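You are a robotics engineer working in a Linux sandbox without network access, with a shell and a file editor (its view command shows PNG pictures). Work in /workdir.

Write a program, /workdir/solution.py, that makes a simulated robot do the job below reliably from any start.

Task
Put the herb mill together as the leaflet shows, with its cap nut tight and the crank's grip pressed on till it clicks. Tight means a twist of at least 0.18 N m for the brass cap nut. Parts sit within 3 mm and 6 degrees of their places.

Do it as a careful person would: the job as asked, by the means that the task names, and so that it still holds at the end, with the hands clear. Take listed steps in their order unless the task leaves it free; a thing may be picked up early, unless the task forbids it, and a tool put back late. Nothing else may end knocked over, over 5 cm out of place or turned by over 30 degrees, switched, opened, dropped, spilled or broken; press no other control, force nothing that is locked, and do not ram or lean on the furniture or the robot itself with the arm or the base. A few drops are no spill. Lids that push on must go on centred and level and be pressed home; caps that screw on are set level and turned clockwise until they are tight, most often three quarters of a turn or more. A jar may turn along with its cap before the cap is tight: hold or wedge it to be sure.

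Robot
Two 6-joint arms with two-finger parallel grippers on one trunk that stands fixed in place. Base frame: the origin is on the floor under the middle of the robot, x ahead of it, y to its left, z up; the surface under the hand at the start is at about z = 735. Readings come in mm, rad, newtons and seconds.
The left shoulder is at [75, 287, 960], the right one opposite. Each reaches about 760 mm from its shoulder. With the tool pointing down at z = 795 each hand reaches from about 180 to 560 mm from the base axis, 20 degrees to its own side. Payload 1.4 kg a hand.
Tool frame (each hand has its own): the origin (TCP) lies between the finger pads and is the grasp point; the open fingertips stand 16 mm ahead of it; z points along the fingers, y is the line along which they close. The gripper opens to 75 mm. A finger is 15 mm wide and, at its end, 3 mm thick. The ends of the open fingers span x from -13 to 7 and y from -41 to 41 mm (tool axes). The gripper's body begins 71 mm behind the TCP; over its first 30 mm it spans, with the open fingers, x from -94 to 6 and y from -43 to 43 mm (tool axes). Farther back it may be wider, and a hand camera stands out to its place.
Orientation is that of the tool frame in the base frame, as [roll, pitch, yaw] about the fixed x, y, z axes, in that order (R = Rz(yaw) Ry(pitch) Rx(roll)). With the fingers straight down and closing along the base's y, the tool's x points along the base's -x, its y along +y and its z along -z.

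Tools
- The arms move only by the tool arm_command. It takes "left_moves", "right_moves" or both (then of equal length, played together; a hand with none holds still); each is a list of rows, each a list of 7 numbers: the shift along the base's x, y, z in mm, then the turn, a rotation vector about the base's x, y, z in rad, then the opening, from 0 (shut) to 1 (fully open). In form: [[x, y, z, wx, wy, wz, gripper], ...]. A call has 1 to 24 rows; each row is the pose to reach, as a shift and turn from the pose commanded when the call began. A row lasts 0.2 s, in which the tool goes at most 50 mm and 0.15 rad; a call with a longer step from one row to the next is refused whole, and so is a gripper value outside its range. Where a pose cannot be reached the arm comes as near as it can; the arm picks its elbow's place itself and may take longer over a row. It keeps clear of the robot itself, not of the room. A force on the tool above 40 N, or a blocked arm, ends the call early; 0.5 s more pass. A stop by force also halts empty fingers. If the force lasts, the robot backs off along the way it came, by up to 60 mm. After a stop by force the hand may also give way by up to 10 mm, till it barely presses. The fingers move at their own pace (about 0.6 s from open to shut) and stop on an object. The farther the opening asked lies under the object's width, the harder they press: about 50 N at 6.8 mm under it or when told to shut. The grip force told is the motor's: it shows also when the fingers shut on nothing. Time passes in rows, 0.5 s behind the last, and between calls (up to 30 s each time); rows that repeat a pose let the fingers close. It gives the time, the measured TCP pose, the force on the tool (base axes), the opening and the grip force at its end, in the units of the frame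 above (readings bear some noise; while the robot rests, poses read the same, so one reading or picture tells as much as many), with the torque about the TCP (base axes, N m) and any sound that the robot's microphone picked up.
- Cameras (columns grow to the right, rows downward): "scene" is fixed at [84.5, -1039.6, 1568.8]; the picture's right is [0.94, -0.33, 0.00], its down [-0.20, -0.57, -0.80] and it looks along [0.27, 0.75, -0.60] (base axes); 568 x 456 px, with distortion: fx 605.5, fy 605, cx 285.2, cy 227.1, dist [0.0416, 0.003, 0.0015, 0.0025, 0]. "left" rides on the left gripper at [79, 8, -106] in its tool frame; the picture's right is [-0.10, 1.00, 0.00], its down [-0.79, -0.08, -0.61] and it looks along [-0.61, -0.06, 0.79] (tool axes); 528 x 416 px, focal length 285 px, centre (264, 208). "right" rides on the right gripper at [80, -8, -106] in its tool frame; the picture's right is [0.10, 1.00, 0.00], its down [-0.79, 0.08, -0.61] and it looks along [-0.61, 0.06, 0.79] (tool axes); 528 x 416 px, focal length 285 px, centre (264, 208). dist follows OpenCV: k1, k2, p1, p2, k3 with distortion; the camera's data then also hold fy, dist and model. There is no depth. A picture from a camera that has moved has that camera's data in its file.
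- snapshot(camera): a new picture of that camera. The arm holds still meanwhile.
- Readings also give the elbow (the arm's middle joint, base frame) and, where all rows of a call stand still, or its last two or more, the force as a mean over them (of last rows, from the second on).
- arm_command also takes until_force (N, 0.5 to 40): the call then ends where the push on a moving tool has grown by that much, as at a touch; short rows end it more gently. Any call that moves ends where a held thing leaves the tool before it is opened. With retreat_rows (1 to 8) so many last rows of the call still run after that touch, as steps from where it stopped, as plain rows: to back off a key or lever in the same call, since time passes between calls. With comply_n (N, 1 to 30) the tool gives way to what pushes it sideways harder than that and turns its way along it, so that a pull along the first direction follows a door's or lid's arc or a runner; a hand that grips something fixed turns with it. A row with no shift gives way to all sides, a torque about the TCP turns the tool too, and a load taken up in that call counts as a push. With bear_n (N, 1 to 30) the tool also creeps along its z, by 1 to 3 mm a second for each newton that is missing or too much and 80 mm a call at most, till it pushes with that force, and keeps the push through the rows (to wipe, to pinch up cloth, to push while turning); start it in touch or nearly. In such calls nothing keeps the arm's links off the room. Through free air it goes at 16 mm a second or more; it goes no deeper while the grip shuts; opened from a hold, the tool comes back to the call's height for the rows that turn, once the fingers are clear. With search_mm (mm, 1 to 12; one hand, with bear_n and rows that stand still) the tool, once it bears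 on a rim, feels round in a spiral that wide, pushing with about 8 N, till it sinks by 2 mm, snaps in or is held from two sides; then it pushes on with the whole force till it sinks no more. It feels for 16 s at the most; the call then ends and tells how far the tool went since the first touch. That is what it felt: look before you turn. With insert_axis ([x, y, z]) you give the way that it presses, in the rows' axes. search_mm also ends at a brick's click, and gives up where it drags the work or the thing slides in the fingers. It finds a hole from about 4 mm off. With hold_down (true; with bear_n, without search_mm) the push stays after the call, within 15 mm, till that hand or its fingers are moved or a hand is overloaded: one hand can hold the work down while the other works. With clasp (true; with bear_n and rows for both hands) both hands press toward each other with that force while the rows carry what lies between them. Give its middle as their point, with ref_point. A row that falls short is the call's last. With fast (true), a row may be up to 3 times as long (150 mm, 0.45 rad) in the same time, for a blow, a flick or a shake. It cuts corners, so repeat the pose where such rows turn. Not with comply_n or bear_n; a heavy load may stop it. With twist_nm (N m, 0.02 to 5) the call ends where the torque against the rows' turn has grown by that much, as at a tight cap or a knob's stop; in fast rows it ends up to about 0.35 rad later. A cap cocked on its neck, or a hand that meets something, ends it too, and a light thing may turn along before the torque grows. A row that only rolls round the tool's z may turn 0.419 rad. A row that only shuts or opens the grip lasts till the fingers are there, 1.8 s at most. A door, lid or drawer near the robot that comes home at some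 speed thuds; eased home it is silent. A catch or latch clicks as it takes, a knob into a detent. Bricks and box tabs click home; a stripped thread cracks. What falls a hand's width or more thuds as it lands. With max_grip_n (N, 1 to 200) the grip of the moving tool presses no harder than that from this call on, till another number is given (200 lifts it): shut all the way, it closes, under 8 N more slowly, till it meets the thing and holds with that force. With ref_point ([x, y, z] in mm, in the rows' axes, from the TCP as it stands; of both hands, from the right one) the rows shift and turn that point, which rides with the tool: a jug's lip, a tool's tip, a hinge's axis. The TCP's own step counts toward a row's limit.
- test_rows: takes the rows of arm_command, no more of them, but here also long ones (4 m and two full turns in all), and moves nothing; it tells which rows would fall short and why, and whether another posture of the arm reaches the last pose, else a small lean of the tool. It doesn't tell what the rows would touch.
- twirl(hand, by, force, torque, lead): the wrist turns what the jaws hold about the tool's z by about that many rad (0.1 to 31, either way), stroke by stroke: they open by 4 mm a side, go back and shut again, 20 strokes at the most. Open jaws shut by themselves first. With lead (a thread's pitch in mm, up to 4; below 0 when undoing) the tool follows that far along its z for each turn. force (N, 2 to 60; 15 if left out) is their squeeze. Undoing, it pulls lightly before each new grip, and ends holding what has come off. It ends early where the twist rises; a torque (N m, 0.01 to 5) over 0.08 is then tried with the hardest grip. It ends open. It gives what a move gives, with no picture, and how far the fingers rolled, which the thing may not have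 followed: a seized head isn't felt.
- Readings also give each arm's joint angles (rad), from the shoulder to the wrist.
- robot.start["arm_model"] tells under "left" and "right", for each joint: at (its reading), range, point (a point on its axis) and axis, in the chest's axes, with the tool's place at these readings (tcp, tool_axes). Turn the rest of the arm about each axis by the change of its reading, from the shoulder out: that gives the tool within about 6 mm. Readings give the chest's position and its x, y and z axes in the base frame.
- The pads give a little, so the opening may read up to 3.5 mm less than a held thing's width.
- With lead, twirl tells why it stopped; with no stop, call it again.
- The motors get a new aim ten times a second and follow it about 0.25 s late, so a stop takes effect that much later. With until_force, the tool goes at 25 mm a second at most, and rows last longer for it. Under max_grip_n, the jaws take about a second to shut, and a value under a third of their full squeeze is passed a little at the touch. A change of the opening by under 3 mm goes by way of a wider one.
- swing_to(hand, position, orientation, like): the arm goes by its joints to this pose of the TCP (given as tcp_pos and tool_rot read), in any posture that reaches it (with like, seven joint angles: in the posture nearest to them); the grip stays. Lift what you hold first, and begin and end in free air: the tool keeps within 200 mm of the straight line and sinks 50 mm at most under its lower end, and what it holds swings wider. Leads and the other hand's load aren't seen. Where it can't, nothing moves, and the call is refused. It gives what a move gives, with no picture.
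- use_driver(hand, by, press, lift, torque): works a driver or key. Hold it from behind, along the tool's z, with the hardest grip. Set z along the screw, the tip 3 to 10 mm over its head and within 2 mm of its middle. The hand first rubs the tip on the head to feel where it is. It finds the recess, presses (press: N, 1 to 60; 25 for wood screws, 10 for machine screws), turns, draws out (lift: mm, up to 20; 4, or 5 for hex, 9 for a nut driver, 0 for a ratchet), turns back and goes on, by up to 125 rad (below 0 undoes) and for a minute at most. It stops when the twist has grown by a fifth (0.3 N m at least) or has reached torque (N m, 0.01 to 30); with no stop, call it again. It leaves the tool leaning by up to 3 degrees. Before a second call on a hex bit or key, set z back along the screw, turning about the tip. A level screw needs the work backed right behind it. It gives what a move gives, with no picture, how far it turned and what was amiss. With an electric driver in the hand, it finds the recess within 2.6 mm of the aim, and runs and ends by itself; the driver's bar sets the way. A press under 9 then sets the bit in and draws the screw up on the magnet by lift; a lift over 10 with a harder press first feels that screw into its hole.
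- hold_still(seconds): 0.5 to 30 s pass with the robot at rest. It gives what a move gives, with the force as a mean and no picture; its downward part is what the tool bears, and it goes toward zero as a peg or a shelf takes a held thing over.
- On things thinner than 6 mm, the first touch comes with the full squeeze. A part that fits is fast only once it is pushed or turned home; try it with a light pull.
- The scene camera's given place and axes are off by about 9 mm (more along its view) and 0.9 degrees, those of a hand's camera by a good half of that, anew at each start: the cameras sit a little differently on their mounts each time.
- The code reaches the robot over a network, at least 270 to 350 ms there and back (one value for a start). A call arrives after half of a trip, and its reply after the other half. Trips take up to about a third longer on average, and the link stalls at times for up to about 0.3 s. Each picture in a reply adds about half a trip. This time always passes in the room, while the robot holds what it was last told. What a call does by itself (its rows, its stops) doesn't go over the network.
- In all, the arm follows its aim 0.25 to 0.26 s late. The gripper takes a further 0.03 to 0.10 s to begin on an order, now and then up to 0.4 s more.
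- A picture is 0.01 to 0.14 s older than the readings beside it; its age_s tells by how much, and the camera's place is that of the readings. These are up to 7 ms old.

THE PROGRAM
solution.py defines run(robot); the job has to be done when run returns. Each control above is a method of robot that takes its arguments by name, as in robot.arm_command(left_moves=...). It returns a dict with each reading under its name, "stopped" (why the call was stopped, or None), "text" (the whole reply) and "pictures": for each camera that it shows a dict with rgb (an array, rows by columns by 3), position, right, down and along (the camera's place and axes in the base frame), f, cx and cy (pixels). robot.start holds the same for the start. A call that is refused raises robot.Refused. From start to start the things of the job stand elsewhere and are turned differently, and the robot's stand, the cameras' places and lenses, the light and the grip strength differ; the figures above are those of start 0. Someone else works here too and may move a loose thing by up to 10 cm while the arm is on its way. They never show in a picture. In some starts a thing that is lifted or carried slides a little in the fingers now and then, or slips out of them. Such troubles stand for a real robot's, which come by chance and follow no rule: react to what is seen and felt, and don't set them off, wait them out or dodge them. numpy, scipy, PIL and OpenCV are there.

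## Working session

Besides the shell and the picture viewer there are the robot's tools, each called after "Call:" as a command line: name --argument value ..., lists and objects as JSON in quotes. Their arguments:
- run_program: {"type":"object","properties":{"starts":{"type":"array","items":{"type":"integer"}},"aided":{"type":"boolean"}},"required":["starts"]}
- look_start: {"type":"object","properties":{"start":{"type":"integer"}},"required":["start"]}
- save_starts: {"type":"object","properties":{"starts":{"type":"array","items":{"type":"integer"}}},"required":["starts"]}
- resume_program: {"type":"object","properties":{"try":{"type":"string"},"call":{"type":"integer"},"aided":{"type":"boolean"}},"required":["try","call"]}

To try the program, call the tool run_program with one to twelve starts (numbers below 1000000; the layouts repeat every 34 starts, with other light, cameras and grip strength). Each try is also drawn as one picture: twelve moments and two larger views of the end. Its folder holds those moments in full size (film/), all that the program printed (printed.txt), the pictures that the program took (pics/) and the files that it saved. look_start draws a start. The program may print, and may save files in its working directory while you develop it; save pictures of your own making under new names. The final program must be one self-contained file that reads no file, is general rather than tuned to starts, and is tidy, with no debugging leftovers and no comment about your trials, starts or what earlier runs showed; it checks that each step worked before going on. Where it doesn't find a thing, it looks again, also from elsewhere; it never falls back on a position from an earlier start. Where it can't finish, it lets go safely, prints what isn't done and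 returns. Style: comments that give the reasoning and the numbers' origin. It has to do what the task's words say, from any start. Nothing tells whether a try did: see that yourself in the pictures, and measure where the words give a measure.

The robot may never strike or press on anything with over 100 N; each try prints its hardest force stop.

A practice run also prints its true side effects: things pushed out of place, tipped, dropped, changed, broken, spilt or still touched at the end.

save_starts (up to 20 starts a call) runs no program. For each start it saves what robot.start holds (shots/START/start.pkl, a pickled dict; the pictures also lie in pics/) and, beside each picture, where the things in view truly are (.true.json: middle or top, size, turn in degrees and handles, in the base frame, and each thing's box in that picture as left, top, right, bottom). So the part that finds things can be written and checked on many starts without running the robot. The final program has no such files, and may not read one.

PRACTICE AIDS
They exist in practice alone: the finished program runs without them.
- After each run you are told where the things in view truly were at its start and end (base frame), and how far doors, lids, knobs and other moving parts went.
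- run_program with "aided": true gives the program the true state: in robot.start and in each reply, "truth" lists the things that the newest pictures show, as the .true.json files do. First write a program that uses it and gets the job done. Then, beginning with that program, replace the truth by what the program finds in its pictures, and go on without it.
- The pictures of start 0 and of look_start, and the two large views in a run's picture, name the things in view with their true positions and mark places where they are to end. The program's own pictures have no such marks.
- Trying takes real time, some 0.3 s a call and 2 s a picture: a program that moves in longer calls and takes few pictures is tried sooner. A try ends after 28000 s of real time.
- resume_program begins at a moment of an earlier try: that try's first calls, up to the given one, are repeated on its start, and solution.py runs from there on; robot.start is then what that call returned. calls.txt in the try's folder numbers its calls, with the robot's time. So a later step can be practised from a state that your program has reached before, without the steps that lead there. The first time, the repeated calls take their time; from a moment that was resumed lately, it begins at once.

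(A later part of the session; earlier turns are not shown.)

```bash
cd /workdir; cat src/j_stack.py
```

```text
# ---------------------------------------------------------------------------
# The stack on the mill. One camera can't tell a part that is higher from one that is nearer,
# so the idle hand watches from the side.
# ---------------------------------------------------------------------------

def step(parent, play, tilt, gate, hover, offset=(0, 0)):
    """parent: what guides a part; play and tilt: how loosely (mm, degrees). Heights of the part's
    underside in the mill: where it meets its guide, and where it is brought to."""
    return SimpleNamespace(parent=parent, play=play, tilt=tilt, gate=gate, hover=hover, offset=offset)


STEPS = {SCREEN: step(MILL, 0.3, 0.5, 83.6, 98), RING: step(MILL, 0.3, 0.5, 73.6, 95),
         CONE: step(MILL, 0.4, 1.2, 83.6, 102), HOPPER: step(RING, 0.5, 0.7, 91.2, 195),
         LID: step(CONE, 0.25, 1.0, 161.6, 196), SPACER: step(CONE, 0.35, 1.5, 161.6, 196),
         CRANK: step(CONE, 0.7, 2.5, 168.6, 196), NUT: step(CONE, 0.4, 1.5, 182.6, 197),
         GRIP: step(CRANK, 0.5, 2.0, 187, 202, (PIN, 0)), BOX: step(MILL, 0.8, 1.0, 11, 32, (0, -49.6))}
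RING_TOP = RING.seat + 30.4     # the cone has this mouth to pass before it meets its post
THREAD, PITCH = 6.3, 1.0        # how far the nut screws down, and how far in a turn
BOX_OUT = 60.0      # this far out, the box hangs in its opening, and the hand that holds it is 25 mm from the hopper


class Stack(Hands):
    def __init__(self, robot):
        super().__init__(robot)
        self.unscrewed, self.drawn = THREAD, BOX_OUT        # how far the nut and the box still have to go
        self.snapped = False        # has the grip clicked?
        self.perched = False        # was the part that was last checked seen on its way in?

    def floor_of(self, part):
        return part.seat + self.unscrewed * (part is NUT)

    def place_of(self, part, yaw=None, height=None):
        """Where a part sits on its guide, or is on its way there; `yaw` counts from the guide's.
        Let go, the crank droops by 15 degrees over the shaft's shoulder; the nut's last 3 mm level it."""
        how = STEPS[part]
        guide = self.things[how.parent].pose
        yaw = yaw_of(inv(guide) @ self.things[part].pose) if yaw is None else yaw
        T = guide @ at(*how.offset, (self.floor_of(part) if height is None else height) - how.parent.seat, yaw)
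        if part is CRANK and height is None and CRANK in self.mounted:
            return T @ at(10) @ turned(1, min(15, 4.5 * self.unscrewed)) @ at(-10)
        return T @ at(y=-self.drawn * (part is BOX))

    def miss_of(self, part):
        """How a part lies against its place, in the place's axes (mm, degrees)."""
        return gap(inv(self.place_of(part)) @ self.things[part].pose, np.eye(4)) * np.r_[1, 1, 1, np.degrees([1, 1, 1])]

    def move_stack(self, T):
        by = gap(T @ inv(self.things[MILL].pose), np.eye(4))
        for part in self.mounted:
            self.things[part].pose = nudged(np.eye(4), by) @ self.things[part].pose

    def stack_view(self, arm, moves, unsure=None):
        """A picture in which the stack has been found. Either the stack is moved to where this camera
        sees it, or the camera to where the stack is."""
        view, mill = self.look(arm), self.things[MILL].pose
        for each in self.arms:
            if each.held:
                self.things[each.held].pose = each.tool @ each.hold
        view.blockers = [(thing.part.shape, thing.pose) for thing in self.things.values()
                         if thing.part is unsure or thing.part not in (*self.mounted, BOARD)]
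        stack = Group([(part.shape, inv(mill) @ self.things[part].pose) for part in self.mounted if part is not unsure])
        fit = view.seek(stack, mill, spread(6, 6, 1.2, 2), 30, (-8, 0, 8))
        if moves and fit.share < 0.36:      # someone may have moved the mill
            wide = view.seek(stack, mill, spread(40, 4, 1.2, 10), 64, (-60, -30, 0, 30, 60))
            fit = wide if wide.share > 0.6 else fit
        seen = fit.share >= 0.36 and fit.length >= 150
        seen or say("stack not seen", arm.hand, fit.share, fit.length)       # dev
        if seen and moves:
            self.move_stack(fit.pose)
        elif seen:
            by = mill @ inv(fit.pose)
            view.camera, view.tool = by @ view.camera, by @ view.tool
        return view

    def find_crank(self, view):
        """A push on its pin swings the crank round, and the shaft with it. Where it no longer
        fits a picture, it is sought at every turn."""
        def match(swing):
            return self.match(view, CRANK, swing @ self.things[CRANK].pose, spread(1.2, 1, 3, 3), 4)
        now, shaft = match(np.eye(4)), self.things[CONE].pose
        if now.share > 0.6 or now.length < 100:
            return
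        swings = shaft @ turned(2, np.arange(0, 360, 4)) @ inv(shaft)
        likely = np.argsort([-view.slide(CRANK.shape, swing @ self.things[CRANK].pose, 3)[0] for swing in swings])[:6]
        shares = [fit.share * (fit.length > 100) for fit in map(match, swings[likely])]
        say("crank sought", now.share, wrap(4 * likely), np.round(shares, 2).tolist())
        if max(shares) > max(0.68, now.share + 0.2):
            for part in {CONE, CRANK, NUT, GRIP} & set(self.mounted):
                self.things[part].pose = swings[likely[np.argmax(shares)]] @ self.things[part].pose

    def measure(self, arms, unsure=None):
        """Refines the poses of the mill, the parts on it and the part in the first arm's hand from a
        picture of each arm, by least squares. The second camera's own place is left open; an
        `unsure` part is left out. Gives the pictures."""
        worker, held = arms[0], arms[0].held
        parts = [part for part in self.mounted if part is not unsure] + [held] * bool(held)
        views, terms, sightings = [self.stack_view(arm, arm is worker, unsure) for arm in arms], [], []
        for view in views if CRANK in self.mounted and unsure is not CRANK else ():
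            self.find_crank(view)
        shares = {}       # dev

        def add(weight, offset, pull=np.zeros(6), robust=False, **blocks):
            rows = np.zeros((6, 6 * len(parts) + 6))
            for index, block in blocks.values():
                rows[:, 6 * index:6 * index + 6] += block
            terms.append((rows, weight, weight @ offset - pull, offset, robust))

        for arm, view in zip(arms, views):
            for part in parts[:-1] if held and arm is worker else parts:
                T = self.things[part].pose
                if part is held:
                    fit = self.match(view, part, T, spread(2.5, 2.5, 2, 3), 5)
                else:
                    fit = self.match(view, part, T, spread(1.2, 1.0, 0.5 if part is MILL else 1 + STEPS[part].tilt, 2), 4)
                shares[part] = max(shares.get(part, 0), fit.share * (fit.length > 2.5 * min(part.radius, 40)))       # dev
                if fit.share > 0.6 and fit.length > (200 if part is MILL else 2.5 * min(part.radius, 40)):
                    sightings.append((part, fit, arm is not worker))
        self.shares = {p.name[-4:]: int(100 * s) for p, s in shares.items() if p in (MILL, CONE, CRANK, held) or s < 0.5}       # dev

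        for part, fit, aside in sightings:
            T = self.things[part].pose
            add(fit.weight * min(1, (fit.share - 0.45) / 0.3), gap(T, fit.pose), fit.pull, True, own=(parts.index(part), np.eye(6)),
                camera=(len(parts), aside * lever(self.things[MILL].pose, T)))
        add(spread(3, 3, 1, 1), np.zeros(6), own=(len(parts), np.eye(6)))
        for k, part in enumerate(parts):
            T = self.things[part].pose
            if part is MILL:
                add(spread(3, 3, 1, 1), np.zeros(6), own=(k, np.eye(6)))
            elif part is held:
                add(hold_known(worker, 1.5), gap(T, worker.tool @ worker.anchor), own=(k, np.eye(6)))
            else:
                how = STEPS[part]
                play = 4 if part is BOX and self.drawn else how.play
                add(spread(play, 0.3 + how.tilt / 4, how.tilt, 5), gap(T, self.place_of(part)), own=(k, np.eye(6)),
                    guide=(parts.index(how.parent), -lever(self.things[how.parent].pose, T)))
        change = np.zeros(6 * len(parts) + 6)
        for _ in range(6):
            trust = [1 / (1 + robust * (rows @ change + offset) @ weight @ (rows @ change + offset) / 12)
                     for rows, weight, _, offset, robust in terms]
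            change = -np.linalg.solve(sum(t * rows.T @ weight @ rows for t, (rows, weight, *_) in zip(trust, terms)),
                                      sum(t * rows.T @ pull for t, (rows, _, pull, *_) in zip(trust, terms)))
        for part, own in zip(parts, change.reshape(-1, 6)):
            self.things[part].pose = nudged(self.things[part].pose, own)
        if held:
            worker.hold = nudged(np.eye(4), gap(inv(worker.tool) @ self.things[held].pose, np.eye(4)))
            worker.anchor = nudged(worker.anchor, 0.3 * gap(worker.hold, worker.anchor))
        return views

    def watch(self, worker, target, postures):
        """Brings the idle hand to where it sees a point from the side, clear of the working
        arm in these postures. Gives the arms whose cameras are of use."""
        arm = self.other(worker)
        turn, dip, far = lattice(range(-75, 76, 15), range(5, 46, 10), (240, 270, 310, 360, 410)).T
        yaw = heading(target - arm.base) + turn
        tools = tool_at([0, 0, 0], yaw, 60 - dip)
        sight = (turned(2, yaw) @ turned(1, dip))[:, :3, 0]
        joints = inverse(arm.base, shifted(tools, target - far[:, None] * sight - apply(tools, arm.mount[:3, 3])))
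        poor = worker.tool[:3, 1] if worker.held and worker.held.radius < SMALL else worker.tool[:3, :3] @ worker.mount[:3, 2]
        cost = far / 60 + np.abs(dip - 25) / 15 + 5 * np.cos(np.radians(yaw - heading(poor))) ** 2
        cost[arm.slack(joints) < 0.12] = np.inf
        arm.grip = 1.0
        for k in np.argsort(cost)[:np.isfinite(cost).sum()]:
            # The robot keeps its arms up to 50 mm farther apart than the spheres do.
            if all(self.room.clearance(arm, joints[k], 75, other=posture) > 12
                   and apart(arm_spheres(arm, joints[k], 75), arm_spheres(worker, posture)) > 60 for posture in postures):
                try:
                    self.go(arm, joints[k])
                    return [worker, arm]
                except Trouble:
                    if arm.adrift:
                        self.park(arm)
        return [worker]

    def height_of(self, arm):
        """Of the held part's underside, in the mill."""
        return (inv(self.place_of(arm.held, 0, 0)) @ arm.tool @ arm.hold)[2, 3]

    def approach(self, arm, goal):
        """Brings the held part over its guide, and the other hand to watch. goal: the part's pose
        at a height. Gives the arms whose cameras are of use."""
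        part, how = arm.held, STEPS[arm.held]
        self.go(arm, inverse(arm.base, goal(how.hover) @ inv(arm.hold)))
        self.in_hand(arm)
        lowest = inverse(arm.base, goal(part.seat) @ inv(arm.hold))
        arms = self.watch(arm, goal(how.gate + 10)[:3, 3], [arm.joints, lowest])
        self.measure(arms)
        return arms

    def line_up(self, arms, goal, gate, within=0.6, nose=np.zeros(3)):
        """Sets the wrist so that the shoulder's arc will lead the held part's nose through the gate."""
        arm, astray, above = arms[0], np.inf, 0
        for count in range(5):
            point, target = apply(arm.hold, nose), apply(goal(gate), nose)
            if count < 3 and (astray > 4 or above > 15):
                arm.poise(goal(gate) @ inv(arm.hold), point, 6)
            else:
                if above < 2.5:
                    arm.dip(point, target[2] + 6)
                arm.take_aim(point, target)
            self.measure(arms)
            point, target = apply(arm.hold, nose), apply(goal(gate), nose)
            joints, rates = arm.steered(point, target)
            astray, above = norm((joints - arm.joints)[3:5] * rates[3:5]), apply(arm.tool, point)[2] - target[2]
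            say("aim", self.miss_of(arm.held)[:5], astray, self.shares, true_miss(arm.held))
            if astray < within:
                break
        else:
            arm.take_aim(point, target)
        return point, target

    def press(self, arm, goal, floor):
        """Lowers the held part till it comes to rest. It goes in steps of 13 mm, so that the soft
        arm presses with under 10 N where it hangs."""
        height = np.inf
        while self.height_of(arm) < height - 4 and not arm.clicked:
            height = self.height_of(arm)
            arm.line(goal(max(height - 13, floor - 7)) @ inv(arm.hold), 3, free=False)

    def feel_key(self, arm, goal):
        """Turns a part that rests on its lugs or its square a little each way till it drops in.
        Steps of 7 degrees can't skip the 9 degrees of play."""
        seat = arm.held.seat
        for turn in (7, -7, 14, -14):
            height = self.height_of(arm)
            arm.line(goal(seat - 3) @ turned(2, turn) @ inv(arm.hold), 2.5, free=False)
            say("key", turn, height - seat, self.height_of(arm) - seat, true_miss(arm.held))
            if self.height_of(arm) < max(height - 2.5, seat + 2.5):
                arm.hold, arm.anchor = arm.hold @ turned(2, -turn), arm.anchor @ turned(2, -turn)
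                return self.press(arm, goal, seat)

    def thread(self, arms, goal):
        """Lowers the held part to where it comes to rest. Where it hangs, it is lifted and aimed
        anew; if it hangs there again, it is aimed a little to each side in turn."""
        arm = arms[0]
        part, how = arm.held, STEPS[arm.held]
        floor, gate, aside = self.floor_of(part), how.gate, np.zeros(3)
        if how.hover - gate > 25:
            arm.line(goal(gate + 16) @ inv(arm.hold), 5)
        # A grip that hangs again and again is askew in the fingers, and had better be taken anew.
        for count in range(4 if part is GRIP else 8):
            if count:
                # A nut that has taken to its thread would lift the shaft, so it is lifted least.
                clear = max(gate, self.height_of(arm)) + (4 if part is NUT else 8)
                if norm(self.miss_of(part)[:2]) > 8:        # it is beside its guide
                    arm.line(shifted(arm.tool, (clear - self.height_of(arm)) * UP), 4, free=False)
                arm.line(goal(clear) @ inv(arm.hold), 4, free=False)
                self.in_hand(arm)
            if part is CONE and self.height_of(arm) > RING_TOP - 3:
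                self.line_up(arms, goal, RING_TOP, 1.2)
                arm.line(goal(gate + 3) @ inv(arm.hold), 3, free=False)
            point, target = self.line_up(arms, lambda height: shifted(goal(height), aside), gate)
            arm.dip(point, target[2] - 5, free=False)
            self.press(arm, goal, floor)
            self.measure(arms)
            say("pressed", self.miss_of(part), arm.force, self.shares, true_miss(part))
            if part in (RING, CRANK) and 4 < self.height_of(arm) - floor < 9.5:
                self.feel_key(arm, goal)
                self.measure(arms)
            over = self.height_of(arm) - floor
            # What has got well onto the shaft or the pin, but sticks in the hand's hold, goes on when let go.
            enough = how.gate - floor - 8 if part in (LID, SPACER, GRIP) else 2.5 if part is NUT else 3.5
            if (part is GRIP and arm.clicked) or (-8 < over < enough and norm(self.miss_of(part)[:2]) < 4.5 + 2 * (part is GRIP)):
                return
            # On the shaft it would drag the shaft along with each new aim.
            gate = how.gate if how.parent in (CONE, CRANK) else np.clip(floor + over, floor + 3, how.gate)
            aside = apply(turned(2, 137 * count), (1.5 * (count > 0), 0, 0))
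        raise Trouble(f"the {part.name} does not go down to its seat")

    def sits(self, arms, part):
        """How far short of its place a part is: its outline is tried at each 3 mm along its way in.
        Infinite if it fits nowhere."""
        views, how = self.measure(arms, part), STEPS[part]
        place, way = self.place_of(part), (0, -1, 0) if part is BOX else UP
        best = (0.5, np.inf, place)
        for short in range(-9 if part is BOX and self.drawn else 0, 31 if part is BOX else int(how.gate - part.seat) + 10, 3):
            T = place @ pose(short * np.array(way))
            fits = [self.match(view, part, T, spread(how.play + 0.7, 1, how.tilt + 0.7, 5), 3) for view in views]
            share = sum(fit.share * fit.length for fit in fits) / (sum(fit.length for fit in fits) + 10) + 0.08 * (short == 0)
            clearest = max(fits, key=lambda fit: fit.share * fit.length).pose
            best = max(best, (share, apply(inv(place), clearest[:3, 3]) @ way, clearest), key=lambda found: found[0])
        self.things[part] = Thing(part, best[2])
        self.perched = np.isfinite(best[1])
        say("sits?", part.name, best[0], best[1], self.miss_of(part), true_miss(part))
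        return best[1]

    def is_in(self, arms, part):
        """Is a part where it should be when let go? The box need only have entered its opening, and
        the grip be on its pin."""
        return self.sits(arms, part) < (11 if part in (BOX, GRIP) else 2.8)

    def bring(self, part):
        """Fetches a part. Gives the arm, and the part's pose over its seat at a height."""
        how = STEPS[part]
        seats = np.array([grip.seats for grip in part.grips])
        arm, T = self.fetch(part, [self.place_of(part, 0)], how.hover - self.floor_of(part), seats)
        yaw = yaw_of(inv(self.things[how.parent].pose) @ T)
        return arm, lambda height: self.place_of(part, yaw, height)

    def leave(self, arms):
        part = arms[0].held
        self.let_go(arms[0], overlap(part))
        self.mounted.append(part)
        if not self.is_in(arms, part):
            raise Trouble(f"the {part.name} does not sit in its place")

    def overlook(self, part):
        """Brings the left hand over a part of the stack, and the right one to its side."""
        arm, place = self.arms[0], self.things[MILL].pose[:3, 3]
        top = max(apply(self.things[each].pose, each.shape.cloud)[:, 2].max() for each in self.mounted)
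        self.park(self.arms[1])
        arm.grip = 1.0
        if part is BOX:
            tool = self.things[MILL].pose @ tool_at((0, -165, 100), 90, 25)
        else:
            tool = tool_at((*place[:2], max(top + 40, 915)), heading(place - arm.base), 10)
        self.go(arm, inverse(arm.base, tool))
        return self.watch(arm, self.place_of(part)[:3, 3], [arm.joints])

    def put_on(self, part):
        arm, goal = self.bring(part)
        arms = self.approach(arm, goal)
        self.thread(arms, goal)
        self.leave(arms)
```

```bash
cd /workdir; cat src/k_nut.py src/m_job.py src/z_run.py
```

```text
# ---------------------------------------------------------------------------
# The last steps: crank, nut, grip and box.
# ---------------------------------------------------------------------------

NUT_GRASP = next(grip.tool for grip in NUT.grips if grip.lean == 0)


def has_nut(arm):
    """The nut is 26.4 mm wide, and the pads give by up to 4 mm."""
    return 21 < arm.opening < 29


class Fitter(Stack):
    def on_shaft(self, arm, grasp, yaws, height):
        """Joint angles for a grasp on the shaft's top; yaws count from the mill's."""
        mill = self.things[MILL].pose
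        top = apply(self.things[CONE].pose, (NUT.seat - CONE.seat) * UP)
        axis = shifted(mill, (top - apply(mill, NUT.seat * UP)) * [1, 1, 0])
        return inverse(arm.base, axis @ at(z=height + 0 * np.asarray(yaws), yaw=yaws) @ grasp)

    def square_up(self):
        """Turns the shaft so that its square is in line with the mill. Fingers that shut on the
        square turn it parallel to themselves unless it stands over 28 degrees askew; then
        they stay 9.5 mm apart instead of 7, and it is within 22 degrees of a line 40 degrees on."""
        arm = self.arms[0]
        self.park(self.arms[1])
        grasp, yaws, height = tool_at((0, 0, 16.3)), np.arange(0, 360, 90), CRANK.seat + 3
        yaw = yaws[np.nanargmin(np.abs(self.on_shaft(arm, grasp, yaws + 20, height)[:, 5]))]
        arm.grip = 28 / 75
        self.go(arm, self.on_shaft(arm, grasp, yaw, 190))
        for turn in (0, 40, 0, 0, 40, 0):
            self.measure([arm])
            arm.poise(forward(arm.base, self.on_shaft(arm, grasp, yaw + turn, height)), PADS, 8)
            self.measure([arm])
            arm.touch_down(forward(arm.base, self.on_shaft(arm, grasp, yaw + turn, height)), PADS)
            arm.set_grip(0, max_grip_n=200)
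            say("square", turn, arm.opening)
            parallel = 5.5 < arm.opening < 8.2
            if parallel and turn:
                arm.follow(self.on_shaft(arm, grasp, span(yaw + turn, yaw, 8)[1:], height + 0.5), 20, free=False)
            arm.set_grip(28)
            if parallel and not turn:
                cone, off = self.things[CONE], yaw_of(inv(self.things[CONE].pose) @ arm.tool @ inv(grasp))
                cone.pose = cone.pose @ turned(2, off - yaw)
                return arm.line(shifted(arm.tool, 30 * UP), 10)
        raise Trouble("the shaft's square can't be turned into line")

    def put_crank(self):
        self.square_up()
        arm, goal = self.bring(CRANK)
        arms = self.approach(arm, goal)
        self.thread(arms, goal)
        off = yaw_of(inv(self.things[MILL].pose) @ self.things[CRANK].pose)
        if abs(off) > 2:
            arm.follow(self.on_shaft(arm, inv(arm.hold), span(off, 0, 8)[1:], CRANK.seat), 12, free=False)
            self.things[CONE].pose = self.things[CONE].pose @ turned(2, -off)
        self.leave(arms)

    def plan_strokes(self, grasp):
        """The right hand's pose with its fingers to both sides of the crank's end, how far behind that
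        it can wait, and the yaws between which the left hand can then turn the nut."""
        worker, holder = self.arms
        yaws = np.arange(0, 360, 10)
        postures = self.on_shaft(worker, grasp, yaws, NUT.seat + 3)
        free = (worker.slack(postures) > 0.05) & (worker.slack(self.on_shaft(worker, grasp, yaws, STEPS[NUT].hover)) > 0.02)
        best = (3, None)
        # 45 mm back the fingers are clear of the crank, but the hand may be too near the stand.
        for pitch, back in lattice(range(60, 91, 5), (45, 25)):
            # The lower corner of the fingertips lies beside the crank as it droops.
            cage = self.place_of(CRANK, None, CRANK.seat) @ tool_at((45, 0, -8.5), 180, pitch) @ at(-5.1, 0, -16.3)
            if np.isinf(pose_costs(self.room, holder, [cage[None], cage[None] @ at(z=-back)], (36, 56), self.mounted)[0]):
                continue
            clear = free.copy()
            clear[free] = apart(arm_spheres(worker, postures[free], 40), arm_spheres(holder, inverse(holder.base, cage), 36)) > 5
            runs = np.cumprod([np.roll(clear, -n) for n in range(15)], 0).sum(0) - 1
            scores = runs - np.abs(np.nan_to_num(postures[(np.arange(36) + runs // 2) % 36, 5])) / 4 + back / 45 - 1
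            last = scores.argmax()
            best = max(best, (scores[last], (cage, back, yaws[last] + 10 * runs[last], yaws[last])), key=lambda found: found[0])
        if best[1] is None:
            raise NoWay("no hand can hold the crank while the nut is turned")
        return best[1]

    def stroke(self, grasp, first, last, pace, **stop):
        """One clockwise turn of the nut between two yaws, with the crank held so that the shaft can't
        follow, and the way back. Both hands open between strokes, so that nothing stays strained.
        Gives how far the fingers went, and the twist at the end."""
        worker, holder = self.arms
        holder.set_grip(0, max_grip_n=200)
        worker.set_grip(0, max_grip_n=200)
        if not (has_nut(worker) and 12.5 < holder.opening < 24):
            raise Trouble("the fingers have not got the nut and the crank")
        worker.follow(self.on_shaft(worker, grasp, span(first, last, 8)[1:], self.floor_of(NUT) - 0.5), pace, free=False, **stop)
        now = last + (yaw_of(inv(self.things[MILL].pose) @ worker.tool @ inv(grasp)) - last + 20) % 360 - 20
        twist = worker.reply[worker.hand + "_moment"][2]
        self.unscrewed = max(0, self.unscrewed - (first - now) / 360 * PITCH)
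        say("stroke", int(first - now), self.unscrewed, twist, worker.opening, holder.opening)
        if worker.opening < 20:
            raise Trouble("the fingers have slipped off the nut")
        worker.set_grip(40)
        holder.set_grip(36)
        if worker.adrift:
            worker.resync()
        worker.follow(self.on_shaft(worker, grasp, span(now - 1, first, 8)[1:], self.floor_of(NUT)), 48)
        return first - now, twist

    def tighten(self):
        worker, holder = self.arms
        grasp = NUT_GRASP
        self.park(worker)
        cage, back, _, _ = self.plan_strokes(grasp)
        worker.grip, holder.grip = 40 / 75, 56 / 75
        self.go(holder, inverse(holder.base, cage @ at(z=-back)))
        self.measure([holder])
        cage, back, first, last = self.plan_strokes(grasp)
        say("holder off by", gap(holder.tool, cage @ at(z=-back)) * D6, first - last, back)
        holder.grip = 36 / 75
        holder.line(cage @ at(z=-5), 8)
        holder.line(cage, 4)
        self.go(worker, self.on_shaft(worker, grasp, first, STEPS[NUT].hover))
        self.measure([worker])
        worker.line(forward(worker.base, self.on_shaft(worker, grasp, first, self.floor_of(NUT) + 16)), 5)
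        worker.line(forward(worker.base, self.on_shaft(worker, grasp, first, self.floor_of(NUT))), 5)
        stalls, spare = 0, 3 * 360
        while stalls < 2 and spare > 0:
            self.measure([worker])
            turn, _ = self.stroke(grasp, first, last, 48, twist_nm=0.35)
            stalls = stalls + 1 if turn < 35 else 0
            spare -= turn * (self.unscrewed == 0)
        # The twist is read to about 0.15 N m only. So the fingers go on till they slip on the
        # nut, which with their full squeeze takes well over the 0.18 N m asked for.
        twists = [self.stroke(grasp, first, first - 40, 14)[1] for _ in range(3)]
        worker.line(shifted(worker.tool, 30 * UP), 10)
        holder.grip = 56 / 75
        holder.line(holder.tool @ at(z=-back), 10)
        self.unscrewed = 0
        self.things[CRANK].pose = self.place_of(CRANK)
        self.things[NUT].pose = self.place_of(NUT)
        self.measure([worker, holder])
        say("tight?", twists, self.shares, self.miss_of(CRANK), true_miss(NUT), true_miss(CRANK))
        short = self.sits([worker, holder], NUT)
        self.park(worker)
        if short > 2 or np.median(twists) < 0.25:
            self.unscrewed = min(max(short, 0), THREAD)
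            raise Trouble("the cap nut is not tight")
        print(f"The cap nut is down, and has stood a twist of {np.median(twists):.2f} N m.")

    def put_grip(self):
        arm, goal = self.bring(GRIP)
        arms = self.approach(arm, goal)
        self.thread(arms, goal)
        self.snapped |= arm.clicked
        self.leave(arms)

    def snap_grip(self):
        """Squeezes the grip onto its pin, with one finger on its top and one under the crank. Pushing
        harder from above would lever the shaft out of the mill."""
        if self.snapped:
            print("The grip has clicked as it was put on.")
            return
        # The pads' middle lies 1 mm low, so that the upper finger touches first.
        turn, dip, roll = lattice(range(-90, 91, 15), (80, 90), (-90, 90)).T
        grasps = tool_at((PIN, 0, 20), 180 + turn, dip) @ turned(2, roll) @ pose(-PADS)
        tools = self.things[CRANK].pose @ grasps
        costs = np.array([pose_costs(self.room, arm, [tools, tools @ at(z=-55)], 75, self.mounted) for arm in self.arms])
        costs += np.abs(turn) / 45 + (90 - dip) / 5
        side, best = np.unravel_index(costs.argmin(), costs.shape)
        if np.isinf(costs.min()):
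            raise NoWay("no hand can reach the grip from the side")
        arm = self.arms[side]
        self.park(self.other(arm))
        arm.grip, arm.clicked = 1.0, False
        self.go(arm, inverse(arm.base, tools[best] @ at(z=-55)))
        for back in (20, 0):
            self.measure([arm])
            arm.line(self.things[CRANK].pose @ grasps[best] @ at(z=-back), 5)
        arm.set_grip(0, max_grip_n=200)
        say("squeezed", arm.hand, turn[best], dip[best], roll[best], arm.opening, arm.clicked, true_miss(GRIP), true_miss(NUT))
        # Home, crank and grip are 42 mm high together; fingers that stand a little askew read 2 mm more.
        height = arm.opening
        self.snapped = arm.clicked or 38 < height < 44.6
        arm.set_grip(75)
        arm.line(arm.tool @ at(z=-55), 8)
        if not self.snapped:
            raise Trouble("the grip does not click")
        print("The grip has clicked." if arm.clicked else f"No click was heard, but at {height:.1f} mm the grip is home.")

    def straighten(self):
        """Tightening has pushed the crank round by some degrees, and pressing on the grip has levered
        the shaft and the hopper toward it. The left hand takes the nut and sets both right. The crank's
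        weight will tip the shaft again by the lid's play, so it is drawn past upright, which takes
        the hopper along, and is then let back gently."""
        arm, yaws, length = self.arms[0], np.arange(0, 360, 10), NUT.seat - CONE.seat
        postures = self.on_shaft(arm, NUT_GRASP, yaws, STEPS[NUT].hover)
        yaw = yaws[np.nanargmin(np.abs(postures[:, 5]) + 9 * (arm.slack(postures) < 0.05))]
        self.park(self.arms[1])
        arm.grip = 44 / 75
        self.go(arm, self.on_shaft(arm, NUT_GRASP, yaw, STEPS[NUT].hover))
        arms = self.watch(arm, self.things[NUT].middle, [arm.joints, self.on_shaft(arm, NUT_GRASP, yaw, NUT.seat)])
        self.measure(arms)
        for count in range(4):
            self.measure(arms)
            crank = inv(self.things[MILL].pose) @ self.things[CRANK].pose
            say("straight?", crank[:2, 3], yaw_of(crank), self.shares, true_miss(NUT), true_miss(CRANK))
            if count == 3 or (count and norm(crank[:2, 3]) < 1.5 + count / 2 and abs(yaw_of(crank)) < 1.6):
                break
            arm.line(self.things[MILL].pose @ at(*crank[:2, 3], NUT.seat, yaw) @ NUT_GRASP, 5)
            arm.set_grip(0, max_grip_n=200)
            before = arm.tool
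            for lean in (-4, 1) if has_nut(arm) else ():
                shaft = at(z=CONE.seat) @ turned(1, np.degrees(lean / length))
                arm.line(self.things[MILL].pose @ shaft @ at(z=length, yaw=yaw - yaw_of(crank)) @ NUT_GRASP, 2, free=False)
                self.look(arm); say("  held", arm.force, true_miss(NUT), true_miss(LID), true_miss(HOPPER))        # dev
            turn = turned(2, np.degrees(gap(arm.tool, before)[5]))
            arm.set_grip(44)
            arm.line(shifted(arm.tool, 26 * UP), 10, free=False)
            self.things[CONE].pose = self.place_of(CONE) @ turn
            self.things[CRANK].pose = self.things[MILL].pose @ at(z=CRANK.seat, yaw=yaw_of(crank)) @ turn
            for part in (LID, SPACER, NUT, GRIP):
                self.things[part].pose = self.place_of(part)
        if abs(yaw_of(crank)) > 6:
            raise Trouble("the crank does not point the way the leaflet shows")

    def put_box(self):
        """Slides the box into the opening. It has only 1.4 mm of play to each side, so it goes in askew:
        one corner first, then sideways against the post by that corner, and then straight."""
        def nose(x, y, z, yaw, pitch=3):
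            return self.things[MILL].pose @ at(side * x, y - 49.6, BOX.seat + z, side * yaw) @ turned(0, -pitch) @ at(y=-82.2)
        self.drawn, side = BOX_OUT, -1
        allowed = np.array([grip.seats for grip in BOX.grips]) & (np.arange(2) == 0)[:, None, None]
        arm, _ = self.fetch(BOX, [nose(0, 82.2 - BOX_OUT + 8, 0, 0, 0)], 8, allowed)
        arms = self.approach(arm, lambda height: nose(-3.3, -17, height - BOX.seat, 9))
        for _ in range(4):
            for place in ((-3.3, -14, 9, 9), (-3.3, -13, -2, 9), (-3.3, 2, -2, 9), (5.5, 3, -2, 9), (3.5, 14, -2, 5)):
                arm.line(nose(*place) @ inv(arm.hold), 2.5, free=place[2] > 0)
                if not 0 < place[1] < 10:
                    self.measure(arms)
                    say("box", place, apply(inv(self.things[MILL].pose) @ self.things[BOX].pose, (0, 82.2, 0)) - [0, -49.6, BOX.seat], self.miss_of(BOX)[3:], self.shares, true_miss(BOX))
            # With its other corner caught on the post, the nose's middle would be at most 3 mm in.
            if self.miss_of(BOX)[1] > BOX_OUT - 82.2 + 6:
                arm.line(nose(0, 82.2 - BOX_OUT + 3, -1, 0, 1.5) @ inv(arm.hold), 2.5, free=False)
                self.measure(arms)
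                return self.leave(arms)
            arm.line(nose(0, -17, 1, 5) @ inv(arm.hold), 4, free=False)
            side = -side
        raise Trouble("the catch box does not enter its opening")

    def push_box(self):
        """Pushes the box home by its knob, with the shut fingers, leaning away from the stack."""
        arm, box = self.arms[0], self.things[BOX]
        yaw, lean, roll = lattice(range(0, 181, 30), range(0, 51, 10), range(-50, 51, 10)).T
        tips = tool_at((0, -28, 18), yaw, lean, roll) @ at(1.7, 0, -16.3)
        out, home = self.drawn + 20, self.place_of(BOX, 0) @ at(y=self.drawn)
        box.pose = home @ at(y=20)
        askew = (lean + np.abs(roll) + np.abs(yaw - 90) / 3) / 120
        costs = [pose_costs(self.room, arm, [home @ at(y=y) @ tips], 0, (MILL, BOX)) + askew for y in (-out, 10)]
        box.pose = self.place_of(BOX, 0)
        # If no one lean suits both ends of the way, the hand leans over as it pushes.
        cost = costs[0][:, None] + costs[1] + cdist(*[np.c_[yaw, lean, roll]] * 2) / 12
        first, last = np.unravel_index(cost.argmin(), cost.shape)
        say("push", cost.min(), [(int(yaw[k]), int(lean[k]), int(roll[k])) for k in (first, last)])
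        if np.isinf(cost.min()):
            raise NoWay("the hand can't reach the box's knob")

        def push_to(y, pace):
            leaning = np.clip((out + y) / (out + 10), 0, 1) * gap(tips[last], tips[first])
            arm.line(home @ at(y=y) @ nudged(tips[first], leaning), pace, free=False)
            return apply(inv(home) @ arm.tool, (-1.7, 0, 16.3))[1] + 28
        arm.grip = 0.0
        self.go(arm, inverse(arm.base, home @ at(y=-out) @ tips[first]))
        # Half out, the box hangs askew and jams under a finger that holds it so. So it is pushed in
        # strokes and let go in between. Aimed 10 mm too far, the soft arm pushes with about 5 N;
        # the box is home when the finger stays that far behind.
        reached = 15 - out
        for _ in range(10):
            aim = min(reached + 18, max(reached + 12, 10), 26)
            reached = push_to(aim, 4)
            say("pushed", aim, reached, arm.force)
            if aim >= 10 and (aim - reached > 8 or aim == 26):
                break
            push_to(reached - 6, 6)
        push_to(-20, 8)
        self.drawn, box.pose = 0.0, home
        short = self.sits(self.overlook(BOX), BOX)
        if short > 2.5:
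            self.drawn = min(short, BOX_OUT)
            raise Trouble("the catch box is not all the way in")


# ---------------------------------------------------------------------------
# The job.
# ---------------------------------------------------------------------------

STRAIGHTENING = "setting the crank straight"        # the only step that no later one depends on


class Job(Fitter):
    def crowd(self, T, margin=30):
        """The loose parts near the mill's base if it stood at T."""
        return [part for part in PARTS if part not in self.mounted
                and np.abs(apply(inv(T) @ self.things[part].pose, part.shape.cloud)[:, :2]).max(1).min() < 70 + margin]

    def choose_station(self):
        """Where the mill is put together. Within 395 mm of its base the left hand can turn the nut
        with its fingers down; from 530 mm off, the right one can reach the crank lengthwise. Turned
        by -135 degrees, the mill has its opening toward the left hand, and its crank toward the right."""
        x, y, yaw = lattice(range(340, 461, 10), range(60, 241, 10), span(-150, -120, 7.5)).T
        places = at(x, y, BOARD_TOP, yaw)
        near, far = (norm((places[:, :3, 3] - base)[:, :2]) for base in BASES.values())
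        # The board's peg must be neither under the base nor in the box's way.
        base, lane = lattice(span(-78, 78, 8), span(-78, 78, 8), [0]), lattice(span(-48, 48, 8), span(-160, -80, 8), [0])
        level = self.room.ground(apply(places, 0.65 * base)).min(1) == BOARD_TOP
        level &= self.room.ground(apply(places, np.vstack([base, lane]))).max(1) == BOARD_TOP
        # The hand that brings the box reaches far back toward the robot's stand.
        hand = hand_spheres(70)
        bringing = apply(places @ at(y=-149, z=BOX.seat) @ BOX.grips[0].tool, hand[:, :3])
        cramped = np.maximum(25 - (self.room.fixed_distance(bringing) - hand[:, 3]).min(1), 0)
        cost = np.abs(near - 370) / 15 + np.maximum(near - 395, 0) + np.abs(far - 560) / 20 + np.maximum(530 - far, 0) / 3
        cost += (cramped / 7) ** 2 + np.abs(yaw + 135) / 15 + [3 * len(self.crowd(T)) for T in places]
        say("cramped", cramped[np.where(level, cost, np.inf).argmin()], np.where(level, cost, np.inf).min())
        return places[np.where(level, cost, np.inf).argmin()]

    def clear(self, places, margin=30):
        for part in PARTS:
            if any(part in self.crowd(T, margin) for T in places):
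                self.persist(part, lambda: self.move(part, stops_for(self.room, part)))

    def draw_mill(self):
        """A mill that stands too far off to be lifted is slid nearer, with half its weight on the hand."""
        self.find(MILL)
        T = self.things[MILL].pose
        costs = hold_costs(self.room, MILL, T, 35, True)
        if costs[..., lifts(MILL)].min() < 7:
            return
        ends = [self.room.rested(MILL, shifted(T, by)) for by in lattice((-50, -80, -110), (-50, 0, 50), [0])]
        there = np.array([hold_costs(self.room, MILL, end, 35, True) for end in ends])
        best = np.argmin([cost[..., lifts(MILL)].min() + (cost + costs).min() + 5 * len(self.crowd(end, 12))
                          + norm(gap(end, T)) / 50 for cost, end in zip(there, ends)])
        side, _, k = np.unravel_index((there[best] + costs).argmin(), costs.shape)
        self.room.reserved.append(ends[best])
        self.clear([ends[best]], 12)
        self.room.reserved.pop()
        arm, grip = self.arms[side], MILL.grips[k]
        say("== draw mill", arm.hand, grip.lean, costs[..., lifts(MILL)].min(), gap(ends[best], T))
        if not self.take(MILL, SimpleNamespace(arm=arm, grip=grip, grasp=grip.tool)):
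            raise Trouble("the mill body has moved")
        arm.load /= 2
        arm.line(shifted(arm.tool, gap(ends[best], T)[:3] + 2 * UP), 6, free=False)
        self.let_go(arm, 40)
        self.lost(MILL)

    def carry_mill(self, station):
        """Brings the mill to its station, and makes sure from close by that it stands the right way round."""
        self.draw_mill()
        self.move(MILL, [station])
        self.missing.add(MILL)
        self.identify(self.inspect(self.arms[0], MILL, 2), MILL, False, 40)
        self.find(MILL)
        off = gap(self.things[MILL].pose, station)
        say("mill", off * D6, true_place(MILL))
        if norm(off[:3]) > 25 or norm(off[3:]) > np.radians(12):
            raise Trouble("the mill body does not stand where it should")

    def place_mill(self):
        station = self.choose_station()
        say("station", station[:3, 3], int(yaw_of(station)), [p.name for p in self.crowd(station)])
        self.room.reserved.append(station)
        self.clear([station])
        self.persist(MILL, lambda: self.carry_mill(station))
        self.mounted = [MILL]

    def withdraw(self, arm):
        """Gets a hand clear after a mishap. A part that it still holds is put on the board, unless it
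        is on its guide: pulled up, the nut or the grip would take the whole shaft along."""
        part = arm.held
        if part in STEPS and STEPS[part].parent in self.mounted and norm(self.miss_of(part)[:2]) < 40 + part.radius:
            height = self.height_of(arm)
            if part is BOX:
                arm.line(self.things[MILL].pose @ at(y=-160, z=20) @ inv(arm.hold), 5, free=False)
            elif part in (NUT, GRIP) and height < STEPS[part].gate - 1:
                self.let_go(arm, overlap(part))
            else:
                arm.line(shifted(arm.tool, max(1, STEPS[part].hover - height) * UP), 5, free=False)
        if arm.held:
            self.put_aside(arm)
        elif norm(arm.joints - park_of(arm)) > 0.15:
            # A hand that points down rises; one that lies level draws back, as far as the stand allows.
            backs = [inverse(arm.base, arm.tool @ at(z=-back)) for back in (45, 25)]
            ways = [way for way in (backs if arm.tool[2, 2] > -0.55 else [raised(arm, arm.joints, 25)]) if not np.isnan(way).any()]
            if ways:
                arm.follow(next((way for way in ways if self.room.clearance(arm, way) > 0), ways[-1]), 8, free=False)

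    def clear_hands(self):
        """Leaves both hands empty and open. If there is no better place, a part is let down where it is."""
        for attempt in range(3):
            for arm in self.arms:
                if arm.adrift:
                    arm.resync()
                if arm.held:
                    self.things[arm.held].pose = arm.tool @ arm.hold
                if not arm.held or arm.opening < arm.width / 2 + 0.5:
                    arm.held, arm.load = None, 0.0
                    arm.set_grip(min(75, max(arm.opening + 10, 36)))
            with suppress(Trouble):
                for arm in self.arms:
                    if arm.held and attempt == 2:
                        arm.line(shifted(arm.tool, -(self.room.height(arm.held, arm.tool @ arm.hold) + 5) * UP), 5, free=False)
                        self.let_go(arm, overlap(arm.held))
                    self.withdraw(arm)
                return

    def persist(self, part, action):
        """Runs a step, and after a mishap clears up and runs it again, unless the part
        turns out to be in its place after all."""
        self.room.daring = 0.0
        for _ in range(9):
            try:
                return action()
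            except (Trouble, ValueError) as mishap:     # a picture without edges can make a fit singular
                say("TROUBLE", mishap, "" if isinstance(mishap, Trouble) else traceback.format_exc()[-700:])
                trouble = mishap
            print(f"Mishap: {trouble}.")
            self.room.daring = min(5.0, self.room.daring + 2.5 * isinstance(trouble, NoWay))
            self.clear_hands()
            with suppress(Trouble):
                if part and self.recheck(part):
                    return
        raise trouble

    def recheck(self, part):
        """Is a part that was last seen at its seat in it? If it isn't seen there at all, it is missing."""
        if part is MILL or STEPS[part].parent not in self.mounted or norm(self.miss_of(part)[:3] / [1, 1, 3]) > 40:
            self.lost(part)
            return False
        self.mounted += [part] * (part not in self.mounted)
        try:
            seated = self.is_in(self.overlook(part), part)
        finally:
            self.mounted.remove(part)
        self.mounted += [part] * bool(seated)
        self.missing.discard(part) if self.perched else self.lost(part)
        return seated

    def steps(self):
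        """What is to be done, in the leaflet's order."""
        yield "finding the parts", partial(self.persist, None, self.explore)
        yield "setting up the mill body", self.place_mill
        for part in PARTS:
            action = {CRANK: self.put_crank, GRIP: self.put_grip, BOX: self.put_box}.get(part, partial(self.put_on, part))
            yield f"putting the {part.name} in place", partial(self.persist, part, action)
            if part is NUT:
                yield "tightening the cap nut", partial(self.persist, None, self.tighten)
            if part is GRIP:
                yield "pressing the grip on", partial(self.persist, None, self.snap_grip)
                yield STRAIGHTENING, partial(self.persist, None, self.straighten)
        yield "pushing the catch box home", partial(self.persist, None, self.push_box)


def run(robot):
    job, undone = Job(robot), []
    steps = list(job.steps())
    for count, (name, action) in enumerate(steps):
        say("STEP", name)
        robot.keep(name, job)       # dev
        try:
            action()
        except Exception as trouble:        # whatever went wrong, the hands still have to let go safely
            say("GAVE UP", name, trouble, "" if isinstance(trouble, Trouble) else traceback.format_exc()[-900:])
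            undone.append(f"{name} ({trouble})")
            if name != STRAIGHTENING:
                undone += [later for later, _ in steps[count + 1:]]
                break
    robot.keep("end", job)      # dev
    for action in [job.clear_hands] * bool(undone) + [partial(job.park, arm) for arm in job.arms]:
        try:
            action()
        except Exception as trouble:
            undone.append(f"taking a hand away ({trouble})")
    print("Not done: " + "; ".join(undone) if undone else "The herb mill is put together.")
```

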